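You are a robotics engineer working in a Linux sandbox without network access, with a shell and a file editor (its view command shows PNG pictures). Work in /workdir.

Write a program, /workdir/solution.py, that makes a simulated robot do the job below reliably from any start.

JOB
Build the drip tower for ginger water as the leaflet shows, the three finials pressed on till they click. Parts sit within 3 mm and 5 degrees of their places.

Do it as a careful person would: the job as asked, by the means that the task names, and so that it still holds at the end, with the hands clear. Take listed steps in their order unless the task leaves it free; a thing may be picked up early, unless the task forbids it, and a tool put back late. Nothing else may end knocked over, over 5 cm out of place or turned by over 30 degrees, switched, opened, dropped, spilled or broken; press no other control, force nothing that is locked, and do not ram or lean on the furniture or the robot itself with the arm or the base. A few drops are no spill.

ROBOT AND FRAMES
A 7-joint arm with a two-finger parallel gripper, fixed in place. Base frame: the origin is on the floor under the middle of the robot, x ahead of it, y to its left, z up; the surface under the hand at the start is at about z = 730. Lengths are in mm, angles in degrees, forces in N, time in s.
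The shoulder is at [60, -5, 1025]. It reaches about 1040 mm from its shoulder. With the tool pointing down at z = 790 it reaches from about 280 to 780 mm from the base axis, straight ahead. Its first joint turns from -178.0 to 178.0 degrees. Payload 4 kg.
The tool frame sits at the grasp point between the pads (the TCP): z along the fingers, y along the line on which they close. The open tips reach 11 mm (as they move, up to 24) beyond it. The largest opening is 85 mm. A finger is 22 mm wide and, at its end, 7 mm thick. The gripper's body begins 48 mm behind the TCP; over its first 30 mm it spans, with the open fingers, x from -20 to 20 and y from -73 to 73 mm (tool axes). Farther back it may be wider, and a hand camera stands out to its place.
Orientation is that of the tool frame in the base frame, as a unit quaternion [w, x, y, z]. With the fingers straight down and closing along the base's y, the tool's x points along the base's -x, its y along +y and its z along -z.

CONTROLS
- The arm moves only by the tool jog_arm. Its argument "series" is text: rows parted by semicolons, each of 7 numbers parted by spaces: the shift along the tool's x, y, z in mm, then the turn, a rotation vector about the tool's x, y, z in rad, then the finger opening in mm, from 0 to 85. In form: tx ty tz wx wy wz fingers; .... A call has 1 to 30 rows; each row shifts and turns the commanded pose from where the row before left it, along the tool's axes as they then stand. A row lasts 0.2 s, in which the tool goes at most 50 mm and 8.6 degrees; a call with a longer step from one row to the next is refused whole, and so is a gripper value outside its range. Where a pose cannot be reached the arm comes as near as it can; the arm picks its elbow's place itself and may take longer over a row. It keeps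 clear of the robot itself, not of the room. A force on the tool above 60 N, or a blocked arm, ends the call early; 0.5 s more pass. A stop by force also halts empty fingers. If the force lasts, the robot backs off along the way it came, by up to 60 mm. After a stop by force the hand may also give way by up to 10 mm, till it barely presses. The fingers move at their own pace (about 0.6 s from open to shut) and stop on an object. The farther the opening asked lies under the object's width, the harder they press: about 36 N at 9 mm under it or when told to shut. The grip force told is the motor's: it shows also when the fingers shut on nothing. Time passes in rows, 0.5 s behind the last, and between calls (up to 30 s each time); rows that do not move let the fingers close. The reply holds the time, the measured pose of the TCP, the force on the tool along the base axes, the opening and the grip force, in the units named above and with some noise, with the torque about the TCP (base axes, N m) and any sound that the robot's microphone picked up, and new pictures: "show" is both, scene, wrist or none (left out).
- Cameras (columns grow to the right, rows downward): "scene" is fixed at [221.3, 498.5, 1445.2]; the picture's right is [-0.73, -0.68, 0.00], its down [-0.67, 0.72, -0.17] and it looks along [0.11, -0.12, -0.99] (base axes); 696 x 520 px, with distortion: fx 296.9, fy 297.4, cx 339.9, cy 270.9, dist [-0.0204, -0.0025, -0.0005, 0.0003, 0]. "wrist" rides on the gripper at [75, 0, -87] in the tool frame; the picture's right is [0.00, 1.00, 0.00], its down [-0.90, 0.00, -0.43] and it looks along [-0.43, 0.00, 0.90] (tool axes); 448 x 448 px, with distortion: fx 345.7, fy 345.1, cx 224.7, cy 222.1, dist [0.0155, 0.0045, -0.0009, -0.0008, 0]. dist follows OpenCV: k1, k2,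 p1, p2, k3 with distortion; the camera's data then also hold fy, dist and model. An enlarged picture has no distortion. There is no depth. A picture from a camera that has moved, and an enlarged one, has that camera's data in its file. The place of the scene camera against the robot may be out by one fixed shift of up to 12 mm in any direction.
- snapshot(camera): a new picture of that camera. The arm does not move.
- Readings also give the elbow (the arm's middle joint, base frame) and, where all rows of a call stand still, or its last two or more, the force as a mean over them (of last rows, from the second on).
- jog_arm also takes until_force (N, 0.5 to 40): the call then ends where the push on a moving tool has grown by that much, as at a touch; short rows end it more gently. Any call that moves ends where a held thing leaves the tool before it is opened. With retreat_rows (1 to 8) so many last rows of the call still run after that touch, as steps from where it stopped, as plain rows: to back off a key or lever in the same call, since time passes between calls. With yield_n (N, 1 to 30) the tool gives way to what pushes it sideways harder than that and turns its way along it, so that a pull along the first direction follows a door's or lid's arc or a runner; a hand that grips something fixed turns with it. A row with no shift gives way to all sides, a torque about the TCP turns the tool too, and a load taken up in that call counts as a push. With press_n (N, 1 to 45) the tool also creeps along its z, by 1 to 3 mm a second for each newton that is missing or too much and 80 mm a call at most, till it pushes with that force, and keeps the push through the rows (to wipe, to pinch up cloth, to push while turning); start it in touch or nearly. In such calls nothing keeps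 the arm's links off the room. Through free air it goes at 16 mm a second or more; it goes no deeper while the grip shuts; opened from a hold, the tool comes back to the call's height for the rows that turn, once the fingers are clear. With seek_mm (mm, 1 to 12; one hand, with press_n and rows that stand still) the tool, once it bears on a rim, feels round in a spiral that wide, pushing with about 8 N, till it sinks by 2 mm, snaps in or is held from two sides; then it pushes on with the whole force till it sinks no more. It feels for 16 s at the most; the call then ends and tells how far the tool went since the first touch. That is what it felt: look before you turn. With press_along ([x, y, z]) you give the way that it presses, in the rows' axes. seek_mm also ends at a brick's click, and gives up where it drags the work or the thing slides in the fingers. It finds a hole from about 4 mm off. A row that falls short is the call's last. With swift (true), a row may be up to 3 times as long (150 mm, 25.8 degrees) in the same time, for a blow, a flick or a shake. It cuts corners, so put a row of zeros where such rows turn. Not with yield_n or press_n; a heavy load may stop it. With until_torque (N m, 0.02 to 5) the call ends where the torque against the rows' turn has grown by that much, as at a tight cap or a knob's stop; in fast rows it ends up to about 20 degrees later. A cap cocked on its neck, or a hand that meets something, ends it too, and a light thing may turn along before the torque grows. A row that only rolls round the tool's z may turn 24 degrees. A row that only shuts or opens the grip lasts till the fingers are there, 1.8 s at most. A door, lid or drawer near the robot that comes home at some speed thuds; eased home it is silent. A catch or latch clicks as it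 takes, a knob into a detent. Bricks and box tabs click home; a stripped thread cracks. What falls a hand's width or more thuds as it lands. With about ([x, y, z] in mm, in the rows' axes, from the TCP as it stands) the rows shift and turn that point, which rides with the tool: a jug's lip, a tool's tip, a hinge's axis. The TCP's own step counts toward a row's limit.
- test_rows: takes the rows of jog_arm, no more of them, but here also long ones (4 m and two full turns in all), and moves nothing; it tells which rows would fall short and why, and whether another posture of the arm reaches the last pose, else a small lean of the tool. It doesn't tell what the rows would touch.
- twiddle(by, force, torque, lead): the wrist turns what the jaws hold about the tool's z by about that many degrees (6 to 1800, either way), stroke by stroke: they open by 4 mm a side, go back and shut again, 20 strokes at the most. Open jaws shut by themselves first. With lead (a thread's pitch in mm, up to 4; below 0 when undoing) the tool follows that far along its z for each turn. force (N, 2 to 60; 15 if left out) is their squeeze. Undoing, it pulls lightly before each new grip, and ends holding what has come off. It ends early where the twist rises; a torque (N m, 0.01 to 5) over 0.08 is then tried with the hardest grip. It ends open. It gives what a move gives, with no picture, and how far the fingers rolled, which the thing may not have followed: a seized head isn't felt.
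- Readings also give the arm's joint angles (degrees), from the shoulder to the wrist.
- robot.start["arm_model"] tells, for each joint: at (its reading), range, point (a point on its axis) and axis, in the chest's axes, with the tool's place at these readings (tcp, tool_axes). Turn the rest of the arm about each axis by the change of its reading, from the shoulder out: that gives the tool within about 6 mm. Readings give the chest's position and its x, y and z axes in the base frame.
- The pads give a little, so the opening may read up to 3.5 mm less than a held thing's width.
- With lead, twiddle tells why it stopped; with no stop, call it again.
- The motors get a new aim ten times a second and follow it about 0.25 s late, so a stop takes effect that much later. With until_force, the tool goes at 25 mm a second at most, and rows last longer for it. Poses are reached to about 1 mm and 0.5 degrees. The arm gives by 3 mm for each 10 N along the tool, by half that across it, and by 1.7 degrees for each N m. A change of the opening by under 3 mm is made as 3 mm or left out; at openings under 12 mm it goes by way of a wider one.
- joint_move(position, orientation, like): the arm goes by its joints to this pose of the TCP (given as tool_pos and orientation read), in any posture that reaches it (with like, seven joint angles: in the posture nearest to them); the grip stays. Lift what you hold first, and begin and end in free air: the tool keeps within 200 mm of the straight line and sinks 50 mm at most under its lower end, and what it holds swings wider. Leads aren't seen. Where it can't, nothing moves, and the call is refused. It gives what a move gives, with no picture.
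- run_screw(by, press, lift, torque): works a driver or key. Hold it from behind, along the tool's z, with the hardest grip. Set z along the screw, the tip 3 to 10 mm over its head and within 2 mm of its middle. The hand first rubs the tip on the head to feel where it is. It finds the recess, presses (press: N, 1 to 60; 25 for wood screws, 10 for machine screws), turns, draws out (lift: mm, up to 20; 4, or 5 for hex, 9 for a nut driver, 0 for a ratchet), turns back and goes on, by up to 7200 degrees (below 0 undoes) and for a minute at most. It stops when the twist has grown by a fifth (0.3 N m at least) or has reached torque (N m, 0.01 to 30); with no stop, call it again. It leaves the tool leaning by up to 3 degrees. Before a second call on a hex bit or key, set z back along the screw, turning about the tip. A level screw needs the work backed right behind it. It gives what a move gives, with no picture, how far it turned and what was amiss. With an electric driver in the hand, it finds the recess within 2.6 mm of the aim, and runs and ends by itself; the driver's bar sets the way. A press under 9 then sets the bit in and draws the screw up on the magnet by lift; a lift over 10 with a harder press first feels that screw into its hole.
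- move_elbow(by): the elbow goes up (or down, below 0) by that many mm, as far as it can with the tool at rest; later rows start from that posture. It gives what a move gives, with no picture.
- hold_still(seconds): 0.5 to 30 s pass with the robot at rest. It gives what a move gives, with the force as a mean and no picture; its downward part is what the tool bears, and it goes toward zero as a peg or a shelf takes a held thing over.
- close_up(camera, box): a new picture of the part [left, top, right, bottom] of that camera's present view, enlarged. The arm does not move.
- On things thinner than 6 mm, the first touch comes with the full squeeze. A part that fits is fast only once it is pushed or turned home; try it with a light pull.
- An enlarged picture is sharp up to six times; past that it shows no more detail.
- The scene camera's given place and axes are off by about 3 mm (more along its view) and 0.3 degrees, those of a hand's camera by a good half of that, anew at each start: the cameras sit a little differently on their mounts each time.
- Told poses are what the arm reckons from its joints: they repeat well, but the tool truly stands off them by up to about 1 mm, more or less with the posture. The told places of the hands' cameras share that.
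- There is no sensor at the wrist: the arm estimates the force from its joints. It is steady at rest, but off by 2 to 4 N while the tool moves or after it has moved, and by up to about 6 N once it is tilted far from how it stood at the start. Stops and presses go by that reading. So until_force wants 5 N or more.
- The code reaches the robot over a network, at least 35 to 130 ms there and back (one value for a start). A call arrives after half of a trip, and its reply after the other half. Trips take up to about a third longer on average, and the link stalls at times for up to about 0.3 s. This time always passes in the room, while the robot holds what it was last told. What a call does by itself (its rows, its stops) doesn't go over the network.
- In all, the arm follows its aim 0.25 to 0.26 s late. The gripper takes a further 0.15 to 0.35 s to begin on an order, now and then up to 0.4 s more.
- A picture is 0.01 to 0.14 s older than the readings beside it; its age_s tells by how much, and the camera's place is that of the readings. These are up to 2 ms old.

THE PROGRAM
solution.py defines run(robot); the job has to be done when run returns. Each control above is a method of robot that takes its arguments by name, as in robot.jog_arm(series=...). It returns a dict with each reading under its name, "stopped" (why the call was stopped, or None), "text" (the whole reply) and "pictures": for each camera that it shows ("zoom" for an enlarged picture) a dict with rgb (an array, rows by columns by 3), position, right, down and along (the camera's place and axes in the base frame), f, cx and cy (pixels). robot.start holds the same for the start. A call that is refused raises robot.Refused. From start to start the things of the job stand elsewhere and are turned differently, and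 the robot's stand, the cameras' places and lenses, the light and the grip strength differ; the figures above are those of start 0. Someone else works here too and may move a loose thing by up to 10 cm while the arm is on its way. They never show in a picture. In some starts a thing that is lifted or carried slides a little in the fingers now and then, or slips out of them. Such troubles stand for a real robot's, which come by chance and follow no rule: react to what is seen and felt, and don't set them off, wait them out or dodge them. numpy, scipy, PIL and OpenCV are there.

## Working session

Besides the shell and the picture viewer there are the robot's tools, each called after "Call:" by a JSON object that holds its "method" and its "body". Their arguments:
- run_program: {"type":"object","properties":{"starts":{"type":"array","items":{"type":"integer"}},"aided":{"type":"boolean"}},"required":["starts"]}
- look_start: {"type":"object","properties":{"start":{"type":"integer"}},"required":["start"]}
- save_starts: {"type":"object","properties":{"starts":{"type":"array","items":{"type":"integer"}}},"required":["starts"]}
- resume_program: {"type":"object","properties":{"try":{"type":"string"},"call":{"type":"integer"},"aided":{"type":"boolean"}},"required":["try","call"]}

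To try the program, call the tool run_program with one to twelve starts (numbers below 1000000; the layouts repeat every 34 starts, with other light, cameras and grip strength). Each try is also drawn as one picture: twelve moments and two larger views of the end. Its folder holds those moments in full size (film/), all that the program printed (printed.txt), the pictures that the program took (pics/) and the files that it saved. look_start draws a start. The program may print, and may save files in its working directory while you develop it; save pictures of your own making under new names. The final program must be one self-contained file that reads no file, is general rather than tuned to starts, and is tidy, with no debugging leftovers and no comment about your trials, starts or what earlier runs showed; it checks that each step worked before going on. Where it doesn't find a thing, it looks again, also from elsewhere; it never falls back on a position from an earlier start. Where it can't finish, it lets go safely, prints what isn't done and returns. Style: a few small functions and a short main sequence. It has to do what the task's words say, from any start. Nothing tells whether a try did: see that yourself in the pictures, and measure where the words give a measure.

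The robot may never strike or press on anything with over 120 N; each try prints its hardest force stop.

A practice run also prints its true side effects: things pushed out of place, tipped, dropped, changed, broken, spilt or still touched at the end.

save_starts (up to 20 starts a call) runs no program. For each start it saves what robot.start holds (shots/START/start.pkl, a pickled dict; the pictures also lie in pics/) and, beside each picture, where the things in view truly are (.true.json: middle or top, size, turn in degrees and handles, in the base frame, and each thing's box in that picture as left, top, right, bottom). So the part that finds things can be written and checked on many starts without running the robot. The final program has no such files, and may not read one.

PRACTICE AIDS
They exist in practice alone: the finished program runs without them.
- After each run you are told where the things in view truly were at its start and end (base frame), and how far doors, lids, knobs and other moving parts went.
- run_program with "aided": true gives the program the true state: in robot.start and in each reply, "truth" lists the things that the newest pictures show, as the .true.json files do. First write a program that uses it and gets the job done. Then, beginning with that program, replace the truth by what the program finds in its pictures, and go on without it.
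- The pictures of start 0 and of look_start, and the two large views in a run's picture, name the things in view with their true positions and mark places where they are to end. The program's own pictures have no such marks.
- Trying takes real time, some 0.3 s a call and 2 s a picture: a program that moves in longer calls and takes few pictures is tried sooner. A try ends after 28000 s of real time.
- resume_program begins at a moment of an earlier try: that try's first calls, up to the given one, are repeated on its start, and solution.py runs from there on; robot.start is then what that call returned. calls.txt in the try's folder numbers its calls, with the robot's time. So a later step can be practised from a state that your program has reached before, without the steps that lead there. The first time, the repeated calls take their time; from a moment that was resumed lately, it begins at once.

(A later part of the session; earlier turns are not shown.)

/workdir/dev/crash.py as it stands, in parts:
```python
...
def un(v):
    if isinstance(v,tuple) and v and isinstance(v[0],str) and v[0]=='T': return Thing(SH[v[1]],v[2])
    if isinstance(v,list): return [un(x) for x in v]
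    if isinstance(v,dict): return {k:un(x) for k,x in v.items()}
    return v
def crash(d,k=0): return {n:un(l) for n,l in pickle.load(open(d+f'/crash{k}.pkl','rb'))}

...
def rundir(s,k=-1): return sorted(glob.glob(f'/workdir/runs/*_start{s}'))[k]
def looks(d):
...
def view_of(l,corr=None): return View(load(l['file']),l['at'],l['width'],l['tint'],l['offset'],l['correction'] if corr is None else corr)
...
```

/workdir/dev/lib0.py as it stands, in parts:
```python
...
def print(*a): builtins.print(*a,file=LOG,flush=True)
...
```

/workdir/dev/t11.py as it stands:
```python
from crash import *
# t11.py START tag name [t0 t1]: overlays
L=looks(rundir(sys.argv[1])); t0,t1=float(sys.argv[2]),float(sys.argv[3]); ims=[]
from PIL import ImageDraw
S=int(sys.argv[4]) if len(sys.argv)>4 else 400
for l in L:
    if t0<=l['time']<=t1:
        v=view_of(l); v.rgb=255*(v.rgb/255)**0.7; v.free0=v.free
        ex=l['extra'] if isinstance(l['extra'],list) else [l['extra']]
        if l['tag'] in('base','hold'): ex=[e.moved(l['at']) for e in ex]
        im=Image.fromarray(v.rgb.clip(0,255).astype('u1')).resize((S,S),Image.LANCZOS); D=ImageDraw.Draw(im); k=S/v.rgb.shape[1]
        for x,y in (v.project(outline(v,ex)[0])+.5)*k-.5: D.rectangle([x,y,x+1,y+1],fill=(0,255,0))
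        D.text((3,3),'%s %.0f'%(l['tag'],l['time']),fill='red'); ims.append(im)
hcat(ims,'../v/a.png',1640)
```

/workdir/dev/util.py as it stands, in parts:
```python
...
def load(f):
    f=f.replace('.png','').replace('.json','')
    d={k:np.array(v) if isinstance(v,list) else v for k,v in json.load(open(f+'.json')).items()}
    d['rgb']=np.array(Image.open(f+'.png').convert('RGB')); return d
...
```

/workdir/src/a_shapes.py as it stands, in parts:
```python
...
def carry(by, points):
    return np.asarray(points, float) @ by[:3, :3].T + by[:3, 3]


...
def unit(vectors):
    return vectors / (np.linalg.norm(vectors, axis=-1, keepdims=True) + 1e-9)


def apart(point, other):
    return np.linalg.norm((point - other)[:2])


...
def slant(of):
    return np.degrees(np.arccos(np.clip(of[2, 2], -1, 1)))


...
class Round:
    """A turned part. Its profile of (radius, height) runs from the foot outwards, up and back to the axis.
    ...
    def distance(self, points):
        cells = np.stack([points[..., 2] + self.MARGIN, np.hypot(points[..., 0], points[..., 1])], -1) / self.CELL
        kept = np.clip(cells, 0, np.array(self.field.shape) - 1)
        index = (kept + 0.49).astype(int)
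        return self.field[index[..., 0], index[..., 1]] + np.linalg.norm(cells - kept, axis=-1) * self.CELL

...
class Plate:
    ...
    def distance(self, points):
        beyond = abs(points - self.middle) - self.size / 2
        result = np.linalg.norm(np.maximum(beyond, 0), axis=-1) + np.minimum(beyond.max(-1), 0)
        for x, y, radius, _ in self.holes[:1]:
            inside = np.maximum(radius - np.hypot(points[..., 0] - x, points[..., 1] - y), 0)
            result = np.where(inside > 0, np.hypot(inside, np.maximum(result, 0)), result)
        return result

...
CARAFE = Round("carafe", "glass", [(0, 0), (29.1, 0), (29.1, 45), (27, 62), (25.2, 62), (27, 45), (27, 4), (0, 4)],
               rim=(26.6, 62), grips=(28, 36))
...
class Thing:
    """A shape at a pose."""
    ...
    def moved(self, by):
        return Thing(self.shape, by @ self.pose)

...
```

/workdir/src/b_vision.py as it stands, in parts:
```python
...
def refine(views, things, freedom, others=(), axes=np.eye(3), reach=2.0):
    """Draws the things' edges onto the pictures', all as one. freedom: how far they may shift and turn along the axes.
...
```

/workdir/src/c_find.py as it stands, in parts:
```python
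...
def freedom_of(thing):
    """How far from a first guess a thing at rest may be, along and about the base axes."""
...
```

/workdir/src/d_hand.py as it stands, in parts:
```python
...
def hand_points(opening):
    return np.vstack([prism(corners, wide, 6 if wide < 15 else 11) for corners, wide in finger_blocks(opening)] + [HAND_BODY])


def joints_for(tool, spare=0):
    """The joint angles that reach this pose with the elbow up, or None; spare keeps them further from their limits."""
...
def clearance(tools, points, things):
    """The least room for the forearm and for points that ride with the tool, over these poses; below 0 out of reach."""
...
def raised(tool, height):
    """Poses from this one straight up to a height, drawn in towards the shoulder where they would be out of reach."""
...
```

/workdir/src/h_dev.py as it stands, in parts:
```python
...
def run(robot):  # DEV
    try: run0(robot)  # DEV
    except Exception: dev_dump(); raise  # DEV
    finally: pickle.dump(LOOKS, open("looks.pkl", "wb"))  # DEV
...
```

Call:
{"method": "run_program", "body": {"starts": [346,381,416,451,486,521]}}

```text
start 346: the program ran to its end; ended at 1077 s after 687 calls; force stops 0; side effects: none; picture: runs/039_start346/film.png
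truly, at the start (base frame, mm): tower base middle [478.0, 91.0, 741.0], turned 46.0 degrees; pale post middle [178.0, 339.0, 811.0], turned -46.0 degrees; dark post middle [223.0, 382.0, 814.0], turned -46.0 degrees; pale post middle [212.0, 303.0, 811.0], turned -46.0 degrees; dark post middle [257.0, 346.0, 814.0], turned -46.0 degrees; pale post middle [247.0, 267.0, 811.0], turned -46.0 degrees; dark post middle [292.0, 310.0, 814.0], turned -46.0 degrees; tower deck middle [373.0, 604.0, 745.0], turned -89.0 degrees; tower deck middle [499.0, 333.0, 743.0], turned 8.0 degrees; ginger basket middle [606.0, 225.0, 747.0], turned 131.0 degrees; cumin basket middle [717.0, -240.0, 743.0], turned 90.0 degrees; lemon peel basket middle [726.0, -50.0, 743.0], turned 132.0 degrees; carafe middle [629.0, -8.0, 761.0], turned 31.0 degrees; drip funnel middle [338.0, 145.0, 758.0], turned 131.0 degrees; filter disc middle [801.0, -205.0, 738.0], turned -50.0 degrees; drip valve middle [390.0, 210.0, 754.0], turned -138.0 degrees
truly, at the end (base frame, mm): tower base middle [478.0, 91.0, 741.0], turned 46.0 degrees; pale post middle [447.0, 123.0, 799.0], turned -120.0 degrees; dark post middle [447.0, 123.0, 921.0], turned -120.0 degrees; dark post middle [475.0, 22.0, 921.0], turned -136.0 degrees; dark post middle [548.0, 97.0, 921.0], turned -91.0 degrees; tower deck middle [479.0, 91.0, 977.0], turned 46.0 degrees; tower deck middle [479.0, 92.0, 843.0], turned 46.0 degrees; ginger basket middle [489.0, 81.0, 888.0], turned 131.0 degrees; cumin basket middle [490.0, 80.0, 912.0], turned 120.0 degrees; carafe middle [491.0, 81.0, 779.0], turned 47.0 degrees; drip funnel middle [489.0, 81.0, 849.0], turned 116.0 degrees; drip valve middle [490.0, 81.0, 979.0],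 turned -152.0 degrees; water tank middle [490.0, 81.0, 1026.0], turned 161.0 degrees; tank lid middle [490.0, 81.0, 1071.0], turned 134.0 degrees; finial middle [447.0, 123.0, 994.0], turned 117.0 degrees; finial middle [548.0, 97.0, 994.0], turned -94.0 degrees
The drip tower is built.

start 381: the program ran to its end; ended at 1038 s after 681 calls; force stops 0; side effects: none; picture: runs/039_start381/film.png
truly, at the start (base frame, mm): tower base middle [507.0, 209.0, 741.0], turned 136.0 degrees; pale post middle [247.0, 372.0, 811.0], turned -44.0 degrees; dark post middle [290.0, 417.0, 814.0], turned -44.0 degrees; pale post middle [283.0, 337.0, 811.0], turned -44.0 degrees; dark post middle [326.0, 382.0, 814.0], turned -44.0 degrees; pale post middle [319.0, 303.0, 811.0], turned -44.0 degrees; dark post middle [362.0, 347.0, 814.0], turned -44.0 degrees; tower deck middle [284.0, 603.0, 743.0], turned 100.0 degrees; tower deck middle [624.0, 330.0, 736.0], turned 26.0 degrees; ginger basket middle [830.0, 150.0, 747.0], turned 172.0 degrees; cumin basket middle [749.0, 220.0, 743.0], turned 82.0 degrees; lemon peel basket middle [860.0, 49.0, 743.0], turned 72.0 degrees; carafe middle [622.0, 23.0, 761.0], turned -120.0 degrees; drip funnel middle [172.0, 446.0, 758.0], turned -94.0 degrees; filter disc middle [792.0, -102.0, 738.0], turned -128.0 degrees; drip valve middle [186.0, 322.0, 754.0], turned 134.0 degrees
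truly, at the end (base frame, mm): tower base middle [507.0, 209.0, 741.0], turned 136.0 degrees; pale post middle [476.0, 177.0, 799.0], turned -118.0 degrees; dark post middle [477.0, 176.0, 921.0], turned -117.0 degrees; pale post middle [576.0, 206.0, 799.0], turned -118.0 degrees; dark post middle [576.0, 206.0, 921.0], turned -117.0 degrees; pale post middle [501.0, 277.0, 799.0], turned -58.0 degrees; dark post middle [501.0, 277.0, 921.0], turned -57.0 degrees; tower deck middle [507.0, 209.0, 977.0], turned 137.0 degrees; tower deck middle [507.0, 208.0, 843.0], turned 136.0 degrees; ginger basket middle [518.0, 220.0, 888.0], turned -172.0 degrees; cumin basket middle [518.0, 220.0, 912.0], turned 98.0 degrees; lemon peel basket middle [517.0, 220.0, 932.0], turned 103.0 degrees; carafe middle [517.0, 220.0, 779.0], turned -88.0 degrees; drip funnel middle [517.0, 220.0, 849.0], turned -137.0 degrees; drip valve middle [517.0, 219.0, 979.0], turned 91.0 degrees; water tank middle [517.0, 220.0, 1027.0], turned -31.0 degrees
The drip tower is built.

start 416: the program ran to its end; ended at 1205 s after 766 calls; force stops 0; side effects: none; picture: runs/039_start416/film.png
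truly, at the start (base frame, mm): tower base middle [515.0, 312.0, 741.0], turned 31.0 degrees; pale post middle [178.0, 524.0, 811.0], turned -43.0 degrees; dark post middle [220.0, 569.0, 814.0], turned -43.0 degrees; pale post middle [215.0, 490.0, 811.0], turned -43.0 degrees; dark post middle [257.0, 535.0, 814.0], turned -43.0 degrees; pale post middle [252.0, 456.0, 811.0], turned -43.0 degrees; dark post middle [294.0, 501.0, 814.0], turned -43.0 degrees; tower deck middle [398.0, 718.0, 742.0], turned 84.0 degrees; tower deck middle [487.0, 546.0, 748.0], turned -147.0 degrees; ginger basket middle [714.0, -54.0, 747.0], turned 166.0 degrees; cumin basket middle [803.0, -9.0, 743.0], turned 10.0 degrees; lemon peel basket middle [835.0, 293.0, 743.0], turned 92.0 degrees; carafe middle [759.0, 111.0, 761.0], turned 119.0 degrees; drip funnel middle [202.0, 347.0, 758.0], turned 119.0 degrees; filter disc middle [711.0, 268.0, 738.0], turned -136.0 degrees; drip valve middle [651.0, 428.0, 754.0], turned 164.0 degrees
truly, at the end (base frame, mm): tower base middle [515.0, 312.0, 741.0], turned 31.0 degrees; pale post middle [492.0, 351.0, 799.0], turned -86.0 degrees; dark post middle [493.0, 351.0, 921.0], turned -87.0 degrees; pale post middle [495.0, 247.0, 799.0], turned -102.0 degrees; dark post middle [495.0, 247.0, 921.0], turned -102.0 degrees; pale post middle [584.0, 301.0, 799.0], turned -72.0 degrees; dark post middle [584.0, 300.0, 921.0], turned -72.0 degrees; tower deck middle [516.0, 313.0, 977.0], turned 31.0 degrees; tower deck middle [516.0, 312.0, 843.0], turned 31.0 degrees; ginger basket middle [524.0, 300.0, 888.0], turned -163.0 degrees; cumin basket middle [523.0, 300.0, 912.0], turned 41.0 degrees; lemon peel basket middle [524.0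, 300.0, 932.0], turned 108.0 degrees; carafe middle [525.0, 300.0, 779.0], turned 135.0 degrees; drip funnel middle [523.0, 299.0, 849.0], turned 75.0 degrees; drip valve middle [525.0, 300.0, 979.0], turned 165.0 degrees; water tank middle [524.0, 300.0, 1026.0], turned 159.0 degrees
Trouble: the finial is not where it was.
The drip tower is built.

start 451: the program ran to its end; ended at 1765 s after 1095 calls; force stops 1, the hardest at 72 N; side effects: none; picture: runs/039_start451/film.png
truly, at the start (base frame, mm): tower base middle [547.0, 267.0, 741.0], turned -45.0 degrees; pale post middle [189.0, 409.0, 811.0], turned -45.0 degrees; dark post middle [233.0, 453.0, 814.0], turned -45.0 degrees; pale post middle [225.0, 373.0, 811.0], turned -45.0 degrees; dark post middle [269.0, 417.0, 814.0], turned -45.0 degrees; pale post middle [260.0, 338.0, 811.0], turned -45.0 degrees; dark post middle [304.0, 382.0, 814.0], turned -45.0 degrees; tower deck middle [187.0, 582.0, 736.0], turned -79.0 degrees; tower deck middle [456.0, 442.0, 748.0], turned -165.0 degrees; ginger basket middle [577.0, -8.0, 747.0], turned -137.0 degrees; cumin basket middle [716.0, 256.0, 743.0], turned -43.0 degrees; lemon peel basket middle [768.0, 70.0, 743.0], turned 48.0 degrees; carafe middle [394.0, 237.0, 761.0], turned 131.0 degrees; drip funnel middle [179.0, 327.0, 751.0], turned -139.0 degrees; filter disc middle [821.0, -41.0, 738.0], turned -9.0 degrees; drip valve middle [278.0, 241.0, 754.0], turned 28.0 degrees
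truly, at the end (base frame, mm): tower base middle [547.0, 267.0, 741.0], turned -45.0 degrees; pale post middle [579.0, 298.0, 799.0], turned -104.0 degrees; dark post middle [579.0, 298.0, 921.0], turned -105.0 degrees; pale post middle [479.0, 271.0, 799.0], turned -104.0 degrees; dark post middle [480.0, 271.0, 921.0], turned -104.0 degrees; tower deck middle [548.0, 266.0, 977.0], turned -45.0 degrees; tower deck middle [548.0, 266.0, 843.0], turned -45.0 degrees; ginger basket middle [537.0, 256.0, 888.0], turned -107.0 degrees; drip funnel middle [537.0, 255.0, 849.0], turned 0.0 degrees; drip valve middle [536.0, 256.0, 979.0], turned 160.0 degrees; water tank middle [536.0, 255.0, 1026.0], turned 88.0 degrees; tank lid middle [536.0, 256.0, 1071.0], turned -126.0 degrees; finial middle [553.0, 198.0, 994.0], turned -74.0 degrees; finial middle [480.0, 271.0, 994.0], turned -60.0 degrees; finial middle [579.0, 298.0, 994.0], turned -107.0 degrees
Trouble: the cumin basket is not where it was.
Trouble: the deck slipped out of the fingers.
Trouble: the arm was held up on its way.
Trouble: the valve slipped out of the fingers.
The drip tower is built.

start 486: the program ran to its end; ended at 1291 s after 813 calls; force stops 0; side effects: none; picture: runs/039_start486/film.png
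truly, at the start (base frame, mm): tower base middle [478.0, -283.0, 741.0], turned -89.0 degrees; pale post middle [322.0, 84.0, 811.0], turned -94.0 degrees; dark post middle [384.0, 79.0, 814.0], turned -94.0 degrees; pale post middle [318.0, 34.0, 811.0], turned -94.0 degrees; dark post middle [380.0, 29.0, 814.0], turned -94.0 degrees; pale post middle [314.0, -16.0, 811.0], turned -94.0 degrees; dark post middle [376.0, -21.0, 814.0], turned -94.0 degrees; tower deck middle [555.0, 170.0, 745.0], turned 150.0 degrees; tower deck middle [581.0, -61.0, 748.0], turned 24.0 degrees; ginger basket middle [368.0, -525.0, 747.0], turned 39.0 degrees; cumin basket middle [286.0, -661.0, 743.0], turned -125.0 degrees; lemon peel basket middle [406.0, -627.0, 743.0], turned -179.0 degrees; carafe middle [413.0, -433.0, 761.0], turned 111.0 degrees; drip funnel middle [306.0, -76.0, 764.0], turned -94.0 degrees; filter disc middle [387.0, -707.0, 738.0], turned 147.0 degrees; drip valve middle [271.0, -307.0, 754.0], turned 34.0 degrees
truly, at the end (base frame, mm): tower base middle [478.0, -283.0, 741.0], turned -89.0 degrees; dark post middle [524.0, -282.0, 921.0], turned 178.0 degrees; pale post middle [432.0, -232.0, 799.0], turned -167.0 degrees; dark post middle [433.0, -232.0, 921.0], turned -168.0 degrees; pale post middle [435.0, -336.0, 799.0], turned -138.0 degrees; dark post middle [435.0, -336.0, 921.0], turned -138.0 degrees; tower deck middle [479.0, -283.0, 977.0], turned -89.0 degrees; tower deck middle [478.0, -283.0, 843.0], turned -89.0 degrees; ginger basket middle [462.0, -283.0, 888.0], turned 70.0 degrees; cumin basket middle [463.0, -283.0, 912.0], turned -79.0 degrees; lemon peel basket middle [463.0, -283.0, 932.0], turned 165.0 degrees;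 carafe middle [463.0, -284.0, 779.0], turned 127.0 degrees; drip funnel middle [463.0, -283.0, 849.0], turned -108.0 degrees; drip valve middle [463.0, -283.0, 979.0], turned 65.0 degrees; water tank middle [463.0, -282.0, 1027.0], turned -4.0 degrees; tank lid middle [464.0, -283.0, 1071.0], turned 29.0 degrees
Trouble: the lemon peel basket slipped out of the fingers.
Trouble: the deck slipped out of the fingers.
The drip tower is built.

start 521: the program ran to its end; ended at 1080 s after 694 calls; force stops 0; side effects: none; picture: runs/039_start521/film.png
truly, at the start (base frame, mm): tower base middle [489.0, 347.0, 741.0], turned -46.0 degrees; pale post middle [189.0, 486.0, 811.0], turned -46.0 degrees; dark post middle [233.0, 530.0, 814.0], turned -46.0 degrees; pale post middle [224.0, 451.0, 811.0], turned -46.0 degrees; dark post middle [268.0, 494.0, 814.0], turned -46.0 degrees; pale post middle [259.0, 415.0, 811.0], turned -46.0 degrees; dark post middle [303.0, 458.0, 814.0], turned -46.0 degrees; tower deck middle [308.0, 757.0, 744.0], turned 40.0 degrees; tower deck middle [461.0, 597.0, 745.0], turned 29.0 degrees; ginger basket middle [709.0, 140.0, 747.0], turned -98.0 degrees; cumin basket middle [466.0, 156.0, 743.0], turned 150.0 degrees; lemon peel basket middle [777.0, 281.0, 743.0], turned -71.0 degrees; carafe middle [726.0, 24.0, 761.0], turned -118.0 degrees; drip funnel middle [165.0, 613.0, 758.0], turned 159.0 degrees; filter disc middle [918.0, 251.0, 738.0], turned 53.0 degrees; drip valve middle [174.0, 399.0, 754.0], turned 142.0 degrees
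truly, at the end (base frame, mm): tower base middle [489.0, 347.0, 741.0], turned -46.0 degrees; dark post middle [521.0, 379.0, 921.0], turned -91.0 degrees; pale post middle [421.0, 353.0, 799.0], turned -91.0 degrees; dark post middle [421.0, 353.0, 921.0], turned -91.0 degrees; pale post middle [493.0, 279.0, 799.0], turned -76.0 degrees; dark post middle [493.0, 279.0, 921.0], turned -77.0 degrees; tower deck middle [489.0, 348.0, 977.0], turned -46.0 degrees; tower deck middle [489.0, 347.0, 843.0], turned -46.0 degrees; ginger basket middle [478.0, 337.0, 888.0], turned -69.0 degrees; cumin basket middle [478.0, 337.0, 912.0], turned 179.0 degrees; carafe middle [479.0, 337.0, 779.0], turned -74.0 degrees; drip funnel middle [478.0, 337.0, 849.0], turned 128.0 degrees; drip valve middle [478.0, 337.0, 979.0], turned 111.0 degrees; water tank middle [478.0, 337.0, 1026.0], turned -109.0 degrees; tank lid middle [477.0, 336.0, 1071.0], turned -44.0 degrees; finial middle [493.0, 279.0, 994.0], turned -28.0 degrees
The drip tower is built.
```

```bash
cd /workdir/dev && cat lg.sh; grep -n -E "TROUBLE|  move|HEARD|==" ../runs/039_start451/log.txt | cut -c1-220; for s in 346 416 381; do echo; sed -n 1,24p ../runs/039_start$s/log.txt | grep -E "calibrate|pick|sight|width|hold|seat|lag|  in|placed" | cut -c1-160; done
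```

```text
#!/bin/bash
# lg.sh START [from] [to] : compact log
d=$(ls -d /workdir/runs/*_start$1 | tail -1)
sed -n "/${2:-.}/,/${3:-NEVER}/p" $d/log.txt | grep -v '^found$' | sed 's/np.float64//g; s/array//g; s/  */ /g; s/-0\. /0 /g' | cut -c1-${W:-170}
1:== carafe 1.3
25:== pale post 275.9
38:== pale post 315.5
51:== pale post 353.3
67:== deck 396.9
79:== funnel 436.0
92:== filter disc 481.0
104:== ginger basket 520.9
117:== cumin basket 556.0
122:TROUBLE the cumin basket is not where it was 565.6 [716.1 255.  784.5]
141:== lemon peel basket 755.0
154:== dark post 789.8
167:== dark post 829.2
180:== dark post 868.0
193:== deck 906.7
200:  move False [181.2 539.4 772.9] stopped in row 3: the held thing left the tool; the commanded pose is now the measured one [0.0, 1.9, -0.1] 10.8 926.0
201:TROUBLE the deck slipped out of the fingers 926.0 [181.2 539.4 772.9]
218:== finial 1100.5
233:  HEARD snap 1154.1
236:== finial 1157.2
251:  HEARD snap 1209.3
254:== finial 1212.6
257:  move False [ 613.4  329.  1003. ] stopped in row 8: the force on the tool passed its limit at 72 N (the readings are from after the stop); the commanded pose is now the measured one [-0.3, 1.7, 6.8] 31.6 1219.4
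258:TROUBLE the arm was held up on its way 1219.4 [ 613.4  329.  1003. ]
281:  HEARD snap 1473.3
284:== valve 1476.6
291:  move False [279.  239.6 808.1] stopped in row 3: the held thing left the tool; the commanded pose is now the measured one [0.4, -0.9, 0.3] 19.6 1493.4
292:TROUBLE the valve slipped out of the fingers 1493.4 [279.  239.6 808.1]
311:== tank 1687.4
324:== lid 1726.4

calibrate [ 1.5  0.2 -0.   0.2 -0.  -0.  -0.6 -1.7  0. ] cost 7.4 5
pick carafe [628.8  -8.6 761. ] tilt 0 lean 0 [-0.   0.  47.3]
  sight 0.80 [-0.5  0.3  0. ] t0.0
  sight 0.83 [-0.4 -0.1  0. ] t0.0
  sight 0.76 [-0.7  0.   0. ] t0.0
  width 55.7 58 [-0.  -0.7  0.1]
  hold #2 0.94 0.94 0.93 0.93 [ 0.4  0.1 -0.6] [-0.   0.1 -0. ] foot [ 0.5  0.1 -0.6] w 55.7
  hold #2 0.88 0.58 0.88 0.88 [-0.1 -0.2 -0.4] [ 0.  0. -0.] foot [-0.1 -0.2 -0.4] w 55.7
  seat 0.45 [ 0.6  0.1 -0. ] drift [ 0.6  0.1 -0. ]
  lag [-0.1 -0.5 -0.2]
  in [-0.  -0.1  0.9] [0.1, 0.1, 2.8] 
  placed 0.85 [0.4 0.4 0.2] t0.4 c1.00

calibrate [-0.1  0.7 -1.6  0.1  0.3  0.1 -0.  -2.  -0.1] cost 12.6 5
pick carafe [758.7 110.5 761. ] tilt 8 lean 8 [ 0.   0.  47.4]
  sight 0.83 [-0.4 -0.   0. ] t0.0
  sight 0.85 [-0.3 -0.   0. ] t0.0
  sight 0.81 [-0.3 -0.3  0. ] t0.0
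  width 54.9 58 [-0.5 -0.1 -0.9]
  hold #2 0.99 0.99 0.99 0.99 [ 0.6 -0.2 -0.4] [0.  0.1 0. ] foot [ 0.7 -0.2 -0.4] w 54.9
  hold #2 1.00 1.00 1.00 1.00 [ 0.3 -0.1 -0.6] [0. 0. 0.] foot [ 0.3 -0.2 -0.6] w 54.9
  seat 0.36 [ 0.8  0.3 -0. ] drift [ 0.8  0.3 -0. ]
  lag [-0.1 -0.3 -0.1]
  in [-0.1  0.4  1.2] [-0.8, -1.9, 1.4] 
  placed 0.77 [ 1.  -0.1  0.7] t1.1 c1.00

calibrate [ 0.6 -1.1  1.1 -0.1 -0.1 -0.1 -0.5 -0.4  0.2] cost 4.4 5
pick carafe [621.8  23.2 761. ] tilt 0 lean 0 [-0.   0.  47.3]
  sight 0.93 [ 0.  -0.6 -0. ] t0.0
  sight 0.93 [ 0.  -0.1  0. ] t0.0
  sight 0.88 [-0.3 -0.2  0. ] t0.0
  width 56.1 58 [-0.2  0.1 -0.2]
  hold #2 0.99 0.99 1.00 1.00 [ 0.3  0.5 -0.2] [ 0.1 -0.  -0. ] foot [ 0.3  0.5 -0.2] w 56.1
  hold #2 0.95 0.95 0.95 0.95 [ 0.1 -0.2 -0.7] [ 0.1 -0.  -0. ] foot [ 0.1 -0.2 -0.7] w 56.1
  seat 0.55 [ 0.4 -0.9  0. ] drift [ 0.4 -0.9  0. ]
  lag [ 0.1 -0.6  0.2]
  in [0.9 0.3 1. ] [0.1, 0.2, 1.5] 
  placed 0.92 [0.5 0.7 1.4] t0.5 c1.00
```

View /workdir/runs/039_start451/film.png

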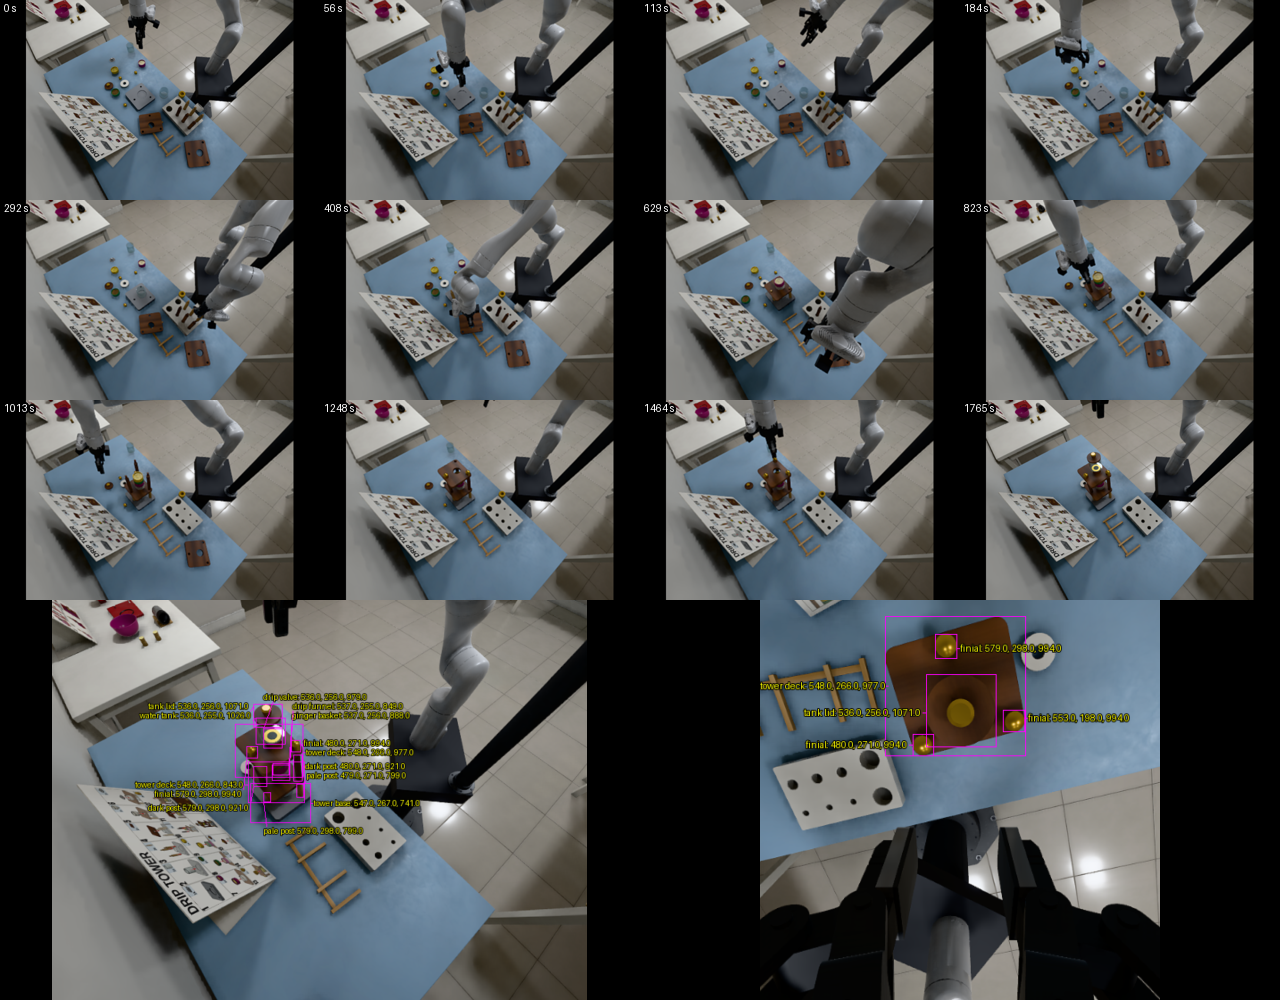

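```bash
cd /workdir/dev && sed -n 250,283p ../runs/039_start451/log.txt | cut -c1-200; ls ../runs/039_start451; grep -n -E " 12(0[5-9]|1[0-9]|2[0-5])\.[0-9]" ../runs/039_start451/calls.txt | cut -c1-260 | head -20; cat > t56.py <<'EOF'
from crash import *
C=crash('../runs/039_start451',2)
for k,v in C.items(): print(k,list(v))
t=C['travel']; b=t['self']
things=b['tower']+b['loose']
for n in ('up','across','down'):
    print(n)
    for T in t[n]:
        P=carry(T,hand_points(33)); d=[(round(float(o.distance(P).min()),1),o.shape.name) for o in things]
        print('  ',T[:3,3],'tilt %.0f'%(180-slant(T)),T[:3,2].round(2)*100,joints_for(T),min(d))
print('aim',b['aim'])
EOF
python3 t56.py
```

```text
  in [0.3 0.4 1.8] [0.3, -0.9, 2.8] 
  HEARD snap 1209.3
  pressed 0 [2.  1.7 0.1] 16.3 [-1.1, -0.8, 27.0] True
  placed 0.76 [ 0.4  0.2 -0.8] t0.1 c1.00
== finial 1212.6
plan cost 3.4
pick finial [635.5 337.6 741. ] tilt 8 lean 8 [-0.6  0.  30.9]
  move False [ 613.4  329.  1003. ] stopped in row 8: the force on the tool passed its limit at 72 N (the readings are from after the stop); the commanded pose is now the measured one [-0.3, 1.7, 6.8]
TROUBLE the arm was held up on its way 1219.4 [ 613.4  329.  1003. ]
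base 0.51
found
found
  identify lid [779.  204.2 744. ] lid 0.68 [779. 203. 744.] t0| finial 0.29 [779. 203. 741.] t0| tank 0.28 [779. 204. 767.] t0| ring 0.07 [779. 203. 739.] t0|
  identify ring [672.1 177.2 739. ] ring 0.39 [672. 176. 739.] t0| ring 0.36 [672. 176. 739.] t180| tank 0.28 [671. 173. 763.] t40| tank 0.27 [666. 180. 767.] t180|
  identify finial [635.  338.5 741. ] finial 0.75 [636. 338. 741.] t0| finial 0.46 [635. 338. 741.] t180| finial 0.29 [635. 337. 739.] t90| finial 0.27 [636. 337. 739.] t91|
  identify tank [ 685. -137.  767.] tank 0.55 [ 684. -138.  767.] t0| ring 0.03 [ 685. -138.  739.] t0|
  identify ring [671.8 177.5 739. ] ring 0.42 [672. 176. 739.] t0| ring 0.41 [672. 176. 739.] t180| ring 0.20 [650. 171. 759.] t96| ring 0.16 [662. 174. 758.] t97|
plan cost 4.2
pick finial [635.7 337.7 741. ] tilt 8 lean 8 [-0.6  0.  30.9]
  sight 0.83 [ 0.1 -0.3 -0. ] t0.0
  sight 0.90 [ 0.3 -0.3 -0. ] t0.0
  sight 0.85 [-0.  -0.4  0. ] t0.0
  width 20.4 22 [0.2 0.2 1. ]
  hold #2 0.58 0.58 0.56 0.56 [ 0.   0.5 -0. ] [-0.  0.  0.] foot [ 0.   0.5 -0. ] w 20.4
  hold #2 0.78 0.77 0.75 0.75 [-0.   0.1 -0.1] [-0. -0.  0.] foot [-0.   0.1 -0.1] w 20.4
  seat 0.54 [ 0.1  0.4 -0. ] drift [0.7 0.4 0. ]
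  lag [ 0.1 -0.5 -1. ]
  in [-0.1 -0.   1.4] [1.0, 0.2, 2.3] 
  placed 0.89 [-0.4 -0.1  0.3] t0.3 c0.97
  lag [ 0.8  0.4 -0.2]
  in [1.5 0.5 1.7] [-0.9, -0.3, 1.2] 
  HEARD snap 1473.3
  pressed 0 [1.  0.4 0.1] 10.4 [-0.7, -0.4, 17.4] True
  placed 0.81 [-0.  -0.1 -0.8] t0.2 c0.98
calls.txt
crash0.pkl
crash1.pkl
crash2.pkl
crash3.pkl
film
film.png
log.txt
looks.pkl
pics
printed.txt
solution.py
755:755 1205.5 s jog_arm
756:756 1206.4 s jog_arm
757:757 1207.4 s jog_arm
758:758 1208.3 s jog_arm
759:759 1209.3 s jog_arm
760:760 1211.2 s jog_arm
761:761 1212.6 s jog_arm
762:762 1212.6 s close_up
763:763 1214.5 s jog_arm
764:764 1216.5 s jog_arm
765:765 1217.3 s joint_move
766:766 1219.4 s jog_arm
767:767 1222.4 s jog_arm
768:768 1223.9 s jog_arm
carry_out ['bench', 'number', '_', 'depth', 'tried', 'snaps', 'attempt']
install ['bench', 'seat', 'depth', 'tried']
fetch ['bench', 'seat', 'tried', 'limit', 'parts', 'grip']
pick_up ['bench', 'part', 'tool']
travel ['self', 'goal', 'up', 'across', 'down']
up
   [ 480.4  270.8 1080.4] tilt 1 [   1.    1. -100.] [32.7 25.8  0.  66.7 -0.1 86.9  0. ] (55.7, 'finial')
across
   [ 480.4  270.8 1080.4] tilt 1 [   1.    1. -100.] [32.7 25.8  0.  66.7 -0.1 86.9  0. ] (55.7, 'finial')
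   [ 495.2  276.3 1083.6] tilt 1 [  -1.   -1. -100.] [32.5 29.1  0.  60.8  0.2 90.7  2.1] (57.9, 'finial')
   [ 508.8  281.  1085.8] tilt 2 [  -2.   -2. -100.] [32.4 32.4  0.  54.9  0.5 94.6  4.1] (62.7, 'finial')
   [ 521.4  284.9 1086.9] tilt 3 [  -4.   -4. -100.] [32.2 35.7  0.  49.   0.8 98.4  6.1] (69.5, 'finial')
   [ 532.6  288.  1086.9] tilt 4 [  -5.   -6. -100.] [ 32.   39.    0.   43.1   1.1 102.2   8.2] (70.5, 'finial')
   [ 542.6  290.3 1085.9] tilt 6 [  -7.   -7. -100.] [ 31.8  42.3   0.   37.1   1.4 106.   10.2] (63.9, 'finial')
   [ 551.2  291.8 1083.9] tilt 7 [ -8.  -8. -99.] [ 31.6  45.6   0.   31.2   1.7 109.8  12.2] (58.3, 'finial')
   [ 558.3  292.5 1080.9] tilt 8 [-10. -10. -99.] [ 31.4  48.9   0.   25.3   2.  113.6  14.3] (53.6, 'finial')
down
   [ 558.3  292.5 1080.9] tilt 8 [-10. -10. -99.] [ 31.4  48.9   0.   25.3   2.  113.6  14.3] (53.6, 'finial')
   [ 571.3  300.1 1060.9] tilt 8 [-10. -10. -99.] [ 31.4  51.9   0.   22.8   2.  113.   14.3] (32.9, 'finial')
   [ 584.2  307.7 1040.9] tilt 8 [-10. -10. -99.] [ 31.4  55.4   0.   19.2   2.  113.2  14.3] (17.2, 'finial')
   [ 592.8  312.7 1020.9] tilt 8 [-10. -10. -99.] [ 31.4  57.4   0.   18.8   2.  111.6  14.3] (6.0, 'finial')
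   [ 597.1  315.3 1000.9] tilt 8 [-10. -10. -99.] [ 31.3  57.6   0.   21.9   2.  108.2  14.1] (-3.4, 'deck')
   [605.8 320.3 980.9] tilt 8 [-10. -10. -99.] [ 31.3  60.    0.   20.4   2.  107.3  14.1] (7.6, 'deck')
   [610.1 322.9 960.9] tilt 8 [-10. -10. -99.] [ 31.3  60.8   0.   22.4   1.9 104.5  14. ] (8.3, 'deck')
   [618.7 327.9 940.9] tilt 8 [-10. -10. -99.] [ 31.3  63.7   0.   19.8   1.9 104.3  14. ] (15.0, 'deck')
   [623.  330.4 920.9] tilt 8 [-10. -10. -99.] [ 31.3  64.9   0.   20.7   1.9 102.1  14. ] (5.8, 'finial')
   [627.3 333.  900.9] tilt 8 [-10. -10. -99.] [ 31.3  66.4   0.   21.2   1.9 100.2  13.9] (-2.8, 'finial')
   [631.6 335.5 880.9] tilt 8 [-10. -10. -99.] [31.3 68.   0.  21.1  1.9 98.6 13.9] (-0.5, 'deck')
   [635.9 338.  860.9] tilt 8 [-10. -10. -99.] [31.3 69.9  0.  20.5  1.9 97.4 13.8] (5.8, 'deck')
aim [[   0.7    0.7   -0.1  613.4]
 [   0.7   -0.7   -0.1  329. ]
 [  -0.1    0.    -1.  1003. ]
 [   0.     0.     0.     1. ]]
```

```bash
cd /workdir/dev && python3 - <<'EOF'
import json,glob
for f in sorted(glob.glob('../shots/6/pics/*.true.json'))[:1]:
    for t in json.load(open(f))['things']:
        if t['name'] in('carafe','tower base','water tank','drip funnel'): print(t)
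from crash import *
L=looks(rundir(346)); print([(l['tag'],l['time']) for l in L if l['tag']!='identify'][:8])
EOF
python3 - <<'EOF'
import subprocess,sys
from crash import *
L=[l for l in looks(rundir(346)) if l['tag']!='identify']
subprocess.run(['python3','t11.py','346',str(L[0]['time']-.1),str(L[6]['time']+.1),'540'])
EOF
```

```text
{'name': 'tower base', 'centre': [478.0, 91.0, 741.0], 'size': [156.0, 140.0, 22.0], 'yaw': 46.0, 'tilt': 0, 'foot_top_z': [730.0, 752.0], 'box': [447, 313, 521, 380]}
{'name': 'carafe', 'centre': [629.0, -8.0, 761.0], 'size': [58.0, 58.0, 62.0], 'yaw': 31.0, 'tilt': 0, 'foot_top_z': [730.0, 792.0], 'box': [486, 286, 513, 312]}
{'name': 'drip funnel', 'centre': [338.0, 145.0, 758.0], 'size': [53.0, 53.0, 56.0], 'yaw': 131.0, 'tilt': 0, 'foot_top_z': [730.0, 786.0], 'box': [472, 375, 500, 403]}
[('sight', 226.6), ('sight', 230.1), ('sight', 232.9), ('hold', 237.7), ('hold', 243.2), ('seat', 245.4), ('placed', 256.4), ('sight', 266.8)]
```

View /workdir/v/a.png

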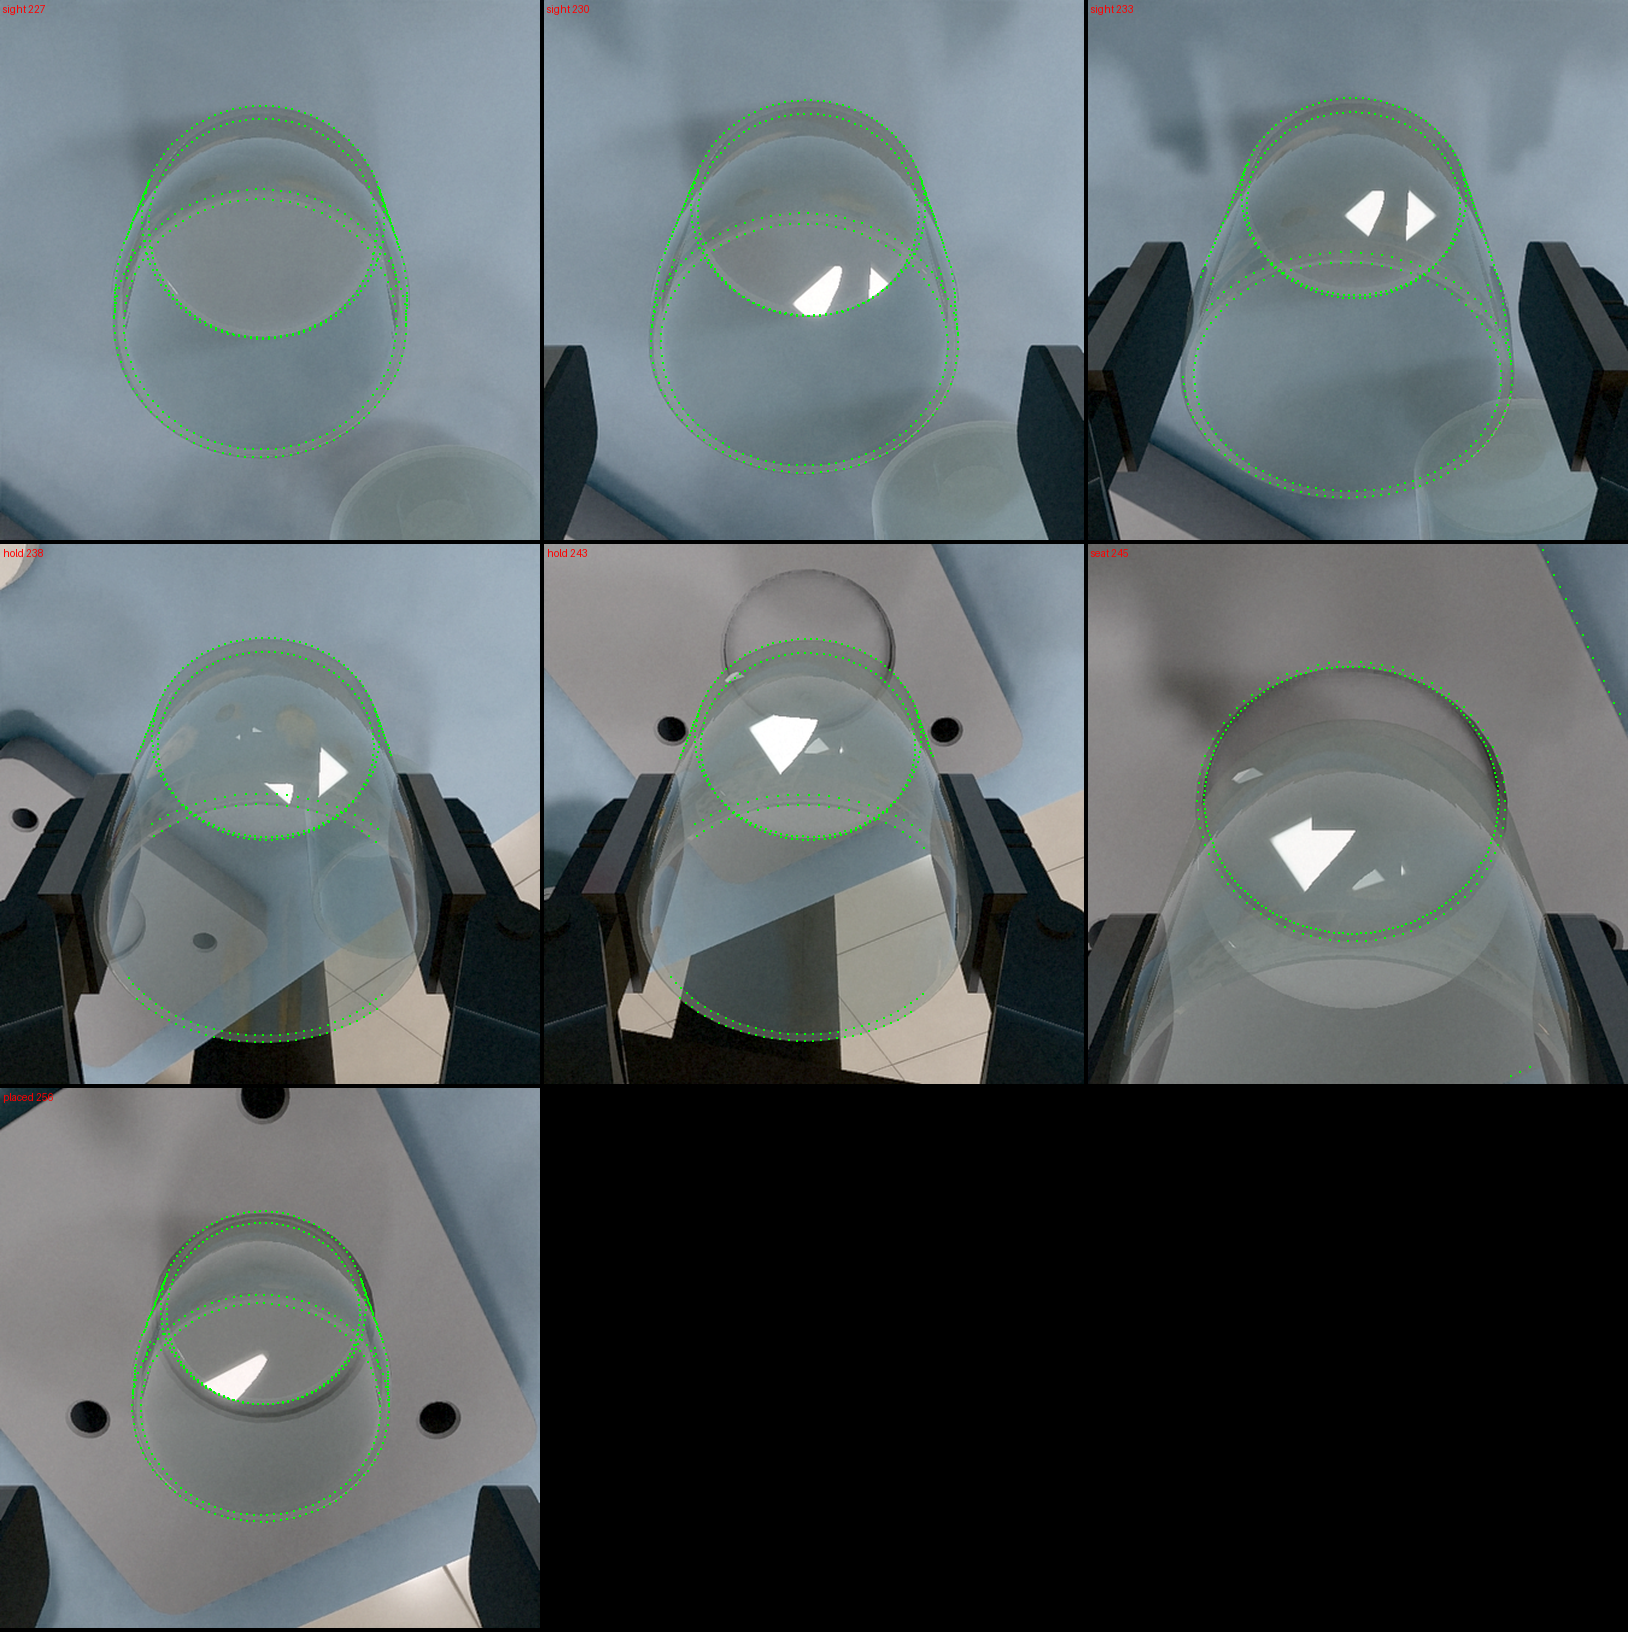

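```bash
cd /workdir/dev && cat > t57.py <<'EOF'
from crash import *
G=[]
for s in [340,375,445,480,515,346,381,416,451,486,521,85,139,209]:
    L=[l for l in looks(rundir(s)) if l['tag']=='sight' and l['extra'].shape is CARAFE][:3]
    if len(L)==3: G.append((s,[view_of(l) for l in L],L[0]['extra'].pose))
def shape(p):
    r0,r1,h1,r2,r3,h2,rs,hs=p
    return Round('carafe','glass',[(0,0),(r0,0),(rs,hs),(r2,h2),(r3,h2),(27,45),(r1,h1),(0,h1)],rim=(26.6,62))
def ev(p,show=False):
    S=shape(p); sup=[]; D=[]
    for s,V,P in G:
        t=Thing(S,P); m,a=refine(V,[t],freedom_of(t)); sup.append(a)
        if show:
            d=[carry(refine([v],[t.moved(m)],freedom_of(t))[0]@m,t.middle) for v in V]; x=unit((V[0].eye-t.middle)*[1,1,0])
            D.append([(e-d[0])@x for e in d[1:]]+[(carry(m,t.middle)-t.middle)@x])
    if show: print(np.round(p,2),'%.3f'%np.mean(sup),'towards camera: 2nd,3rd,joint',(np.mean(D,0)*100),'sd',np.std(D,0)*100)
    return np.mean(sup)
np.set_printoptions(precision=2)
p=np.array([29.1,27,4,27,25.2,62,29.1,45.]); best=ev(p,True)
for step in (0.8,0.4,0.2):
    for rep in range(2):
        for i in range(7):
            for sg in (1,-1):
                q=p.copy(); q[i]+=sg*step; a=ev(q)
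                if a>best+1e-3: p,best=q,a; break
    ev(p,True)
EOF
time timeout 560 python3 t57.py
```

```text
[29.1 27.   4.  27.  25.2 62.  29.1 45. ] 0.751 towards camera: 2nd,3rd,joint [-38.25 -78.54 -29.26] sd [23.61 37.   15.14]
[29.1 27.   4.  27.  25.2 62.8 29.1 45. ] 0.782 towards camera: 2nd,3rd,joint [-32.86 -55.59  -5.72] sd [21.73 35.33 17.88]
[29.1 27.   4.4 27.  25.2 62.8 29.1 45. ] 0.786 towards camera: 2nd,3rd,joint [-32.21 -54.01  -0.82] sd [21.36 35.46 17.62]
[28.9 27.   4.6 27.  25.  63.  29.1 45. ] 0.811 towards camera: 2nd,3rd,joint [-28.69 -40.58  12.53] sd [22.73 36.58 20.18]
real	1m16.251s
user	1m14.105s
sys	0m0.400s
```

```bash
cd /workdir/dev && cat > t58.py <<'EOF'
from crash import *
# room on the drawn-in way above every logged pose
out=[]
for s in [340,375,410,445,480,515,346,381,416,451,486,521,85,102,139,174,209,244]:
    for l in un(pickle.load(open(rundir(s)+'/looks.pkl','rb'))):
        if l['tag'] in('identify','sight') and l['at'][2,3]>820:
            th=l['tower']+l['loose']; P=hand_points(round(l['width']))
            a=clearance([l['at']],P,th); w=raised(l['at'],1080); b=clearance(w,P,th)
            if a>-40 and b<min(a-3,25): out.append((s,l['tag'],l['time'],round(float(a),1),round(float(b),1),round(apart(w[0][:3,3],w[-1][:3,3]))))
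for o in sorted(set(out)): print(o)
EOF
python3 t58.py
```

```text
(102, 'sight', 1265.3, 13.5, 9.1, 0)
(139, 'sight', 975.5, 12.9, 2.6, 0)
(139, 'sight', 978.4, 18.9, 3.9, 0)
(209, 'sight', 914.3, 13.9, 9.5, 0)
(209, 'sight', 972.6, 23.2, 15.1, 0)
(340, 'sight', 1108.7, 13.8, 10.2, 0)
(346, 'sight', 962.9, 19.2, 16.1, 0)
(375, 'sight', 1123.3, 11.7, 4.7, 0)
(381, 'sight', 967.3, 11.4, 8.1, 0)
(410, 'sight', 1041.3, 27.2, 17.0, 45)
(416, 'sight', 826.7, 30.0, 20.0, 0)
(445, 'sight', 964.5, 13.0, 2.5, 0)
(445, 'sight', 967.5, 18.7, 4.1, 0)
(451, 'sight', 1427.5, 4.9, 0.2, 65)
(486, 'sight', 1065.9, 12.5, 6.3, 0)
(486, 'sight', 1120.6, 21.6, 6.0, 0)
(515, 'sight', 845.4, 18.8, 5.8, 0)
(515, 'sight', 898.0, 14.1, 7.8, 0)
```

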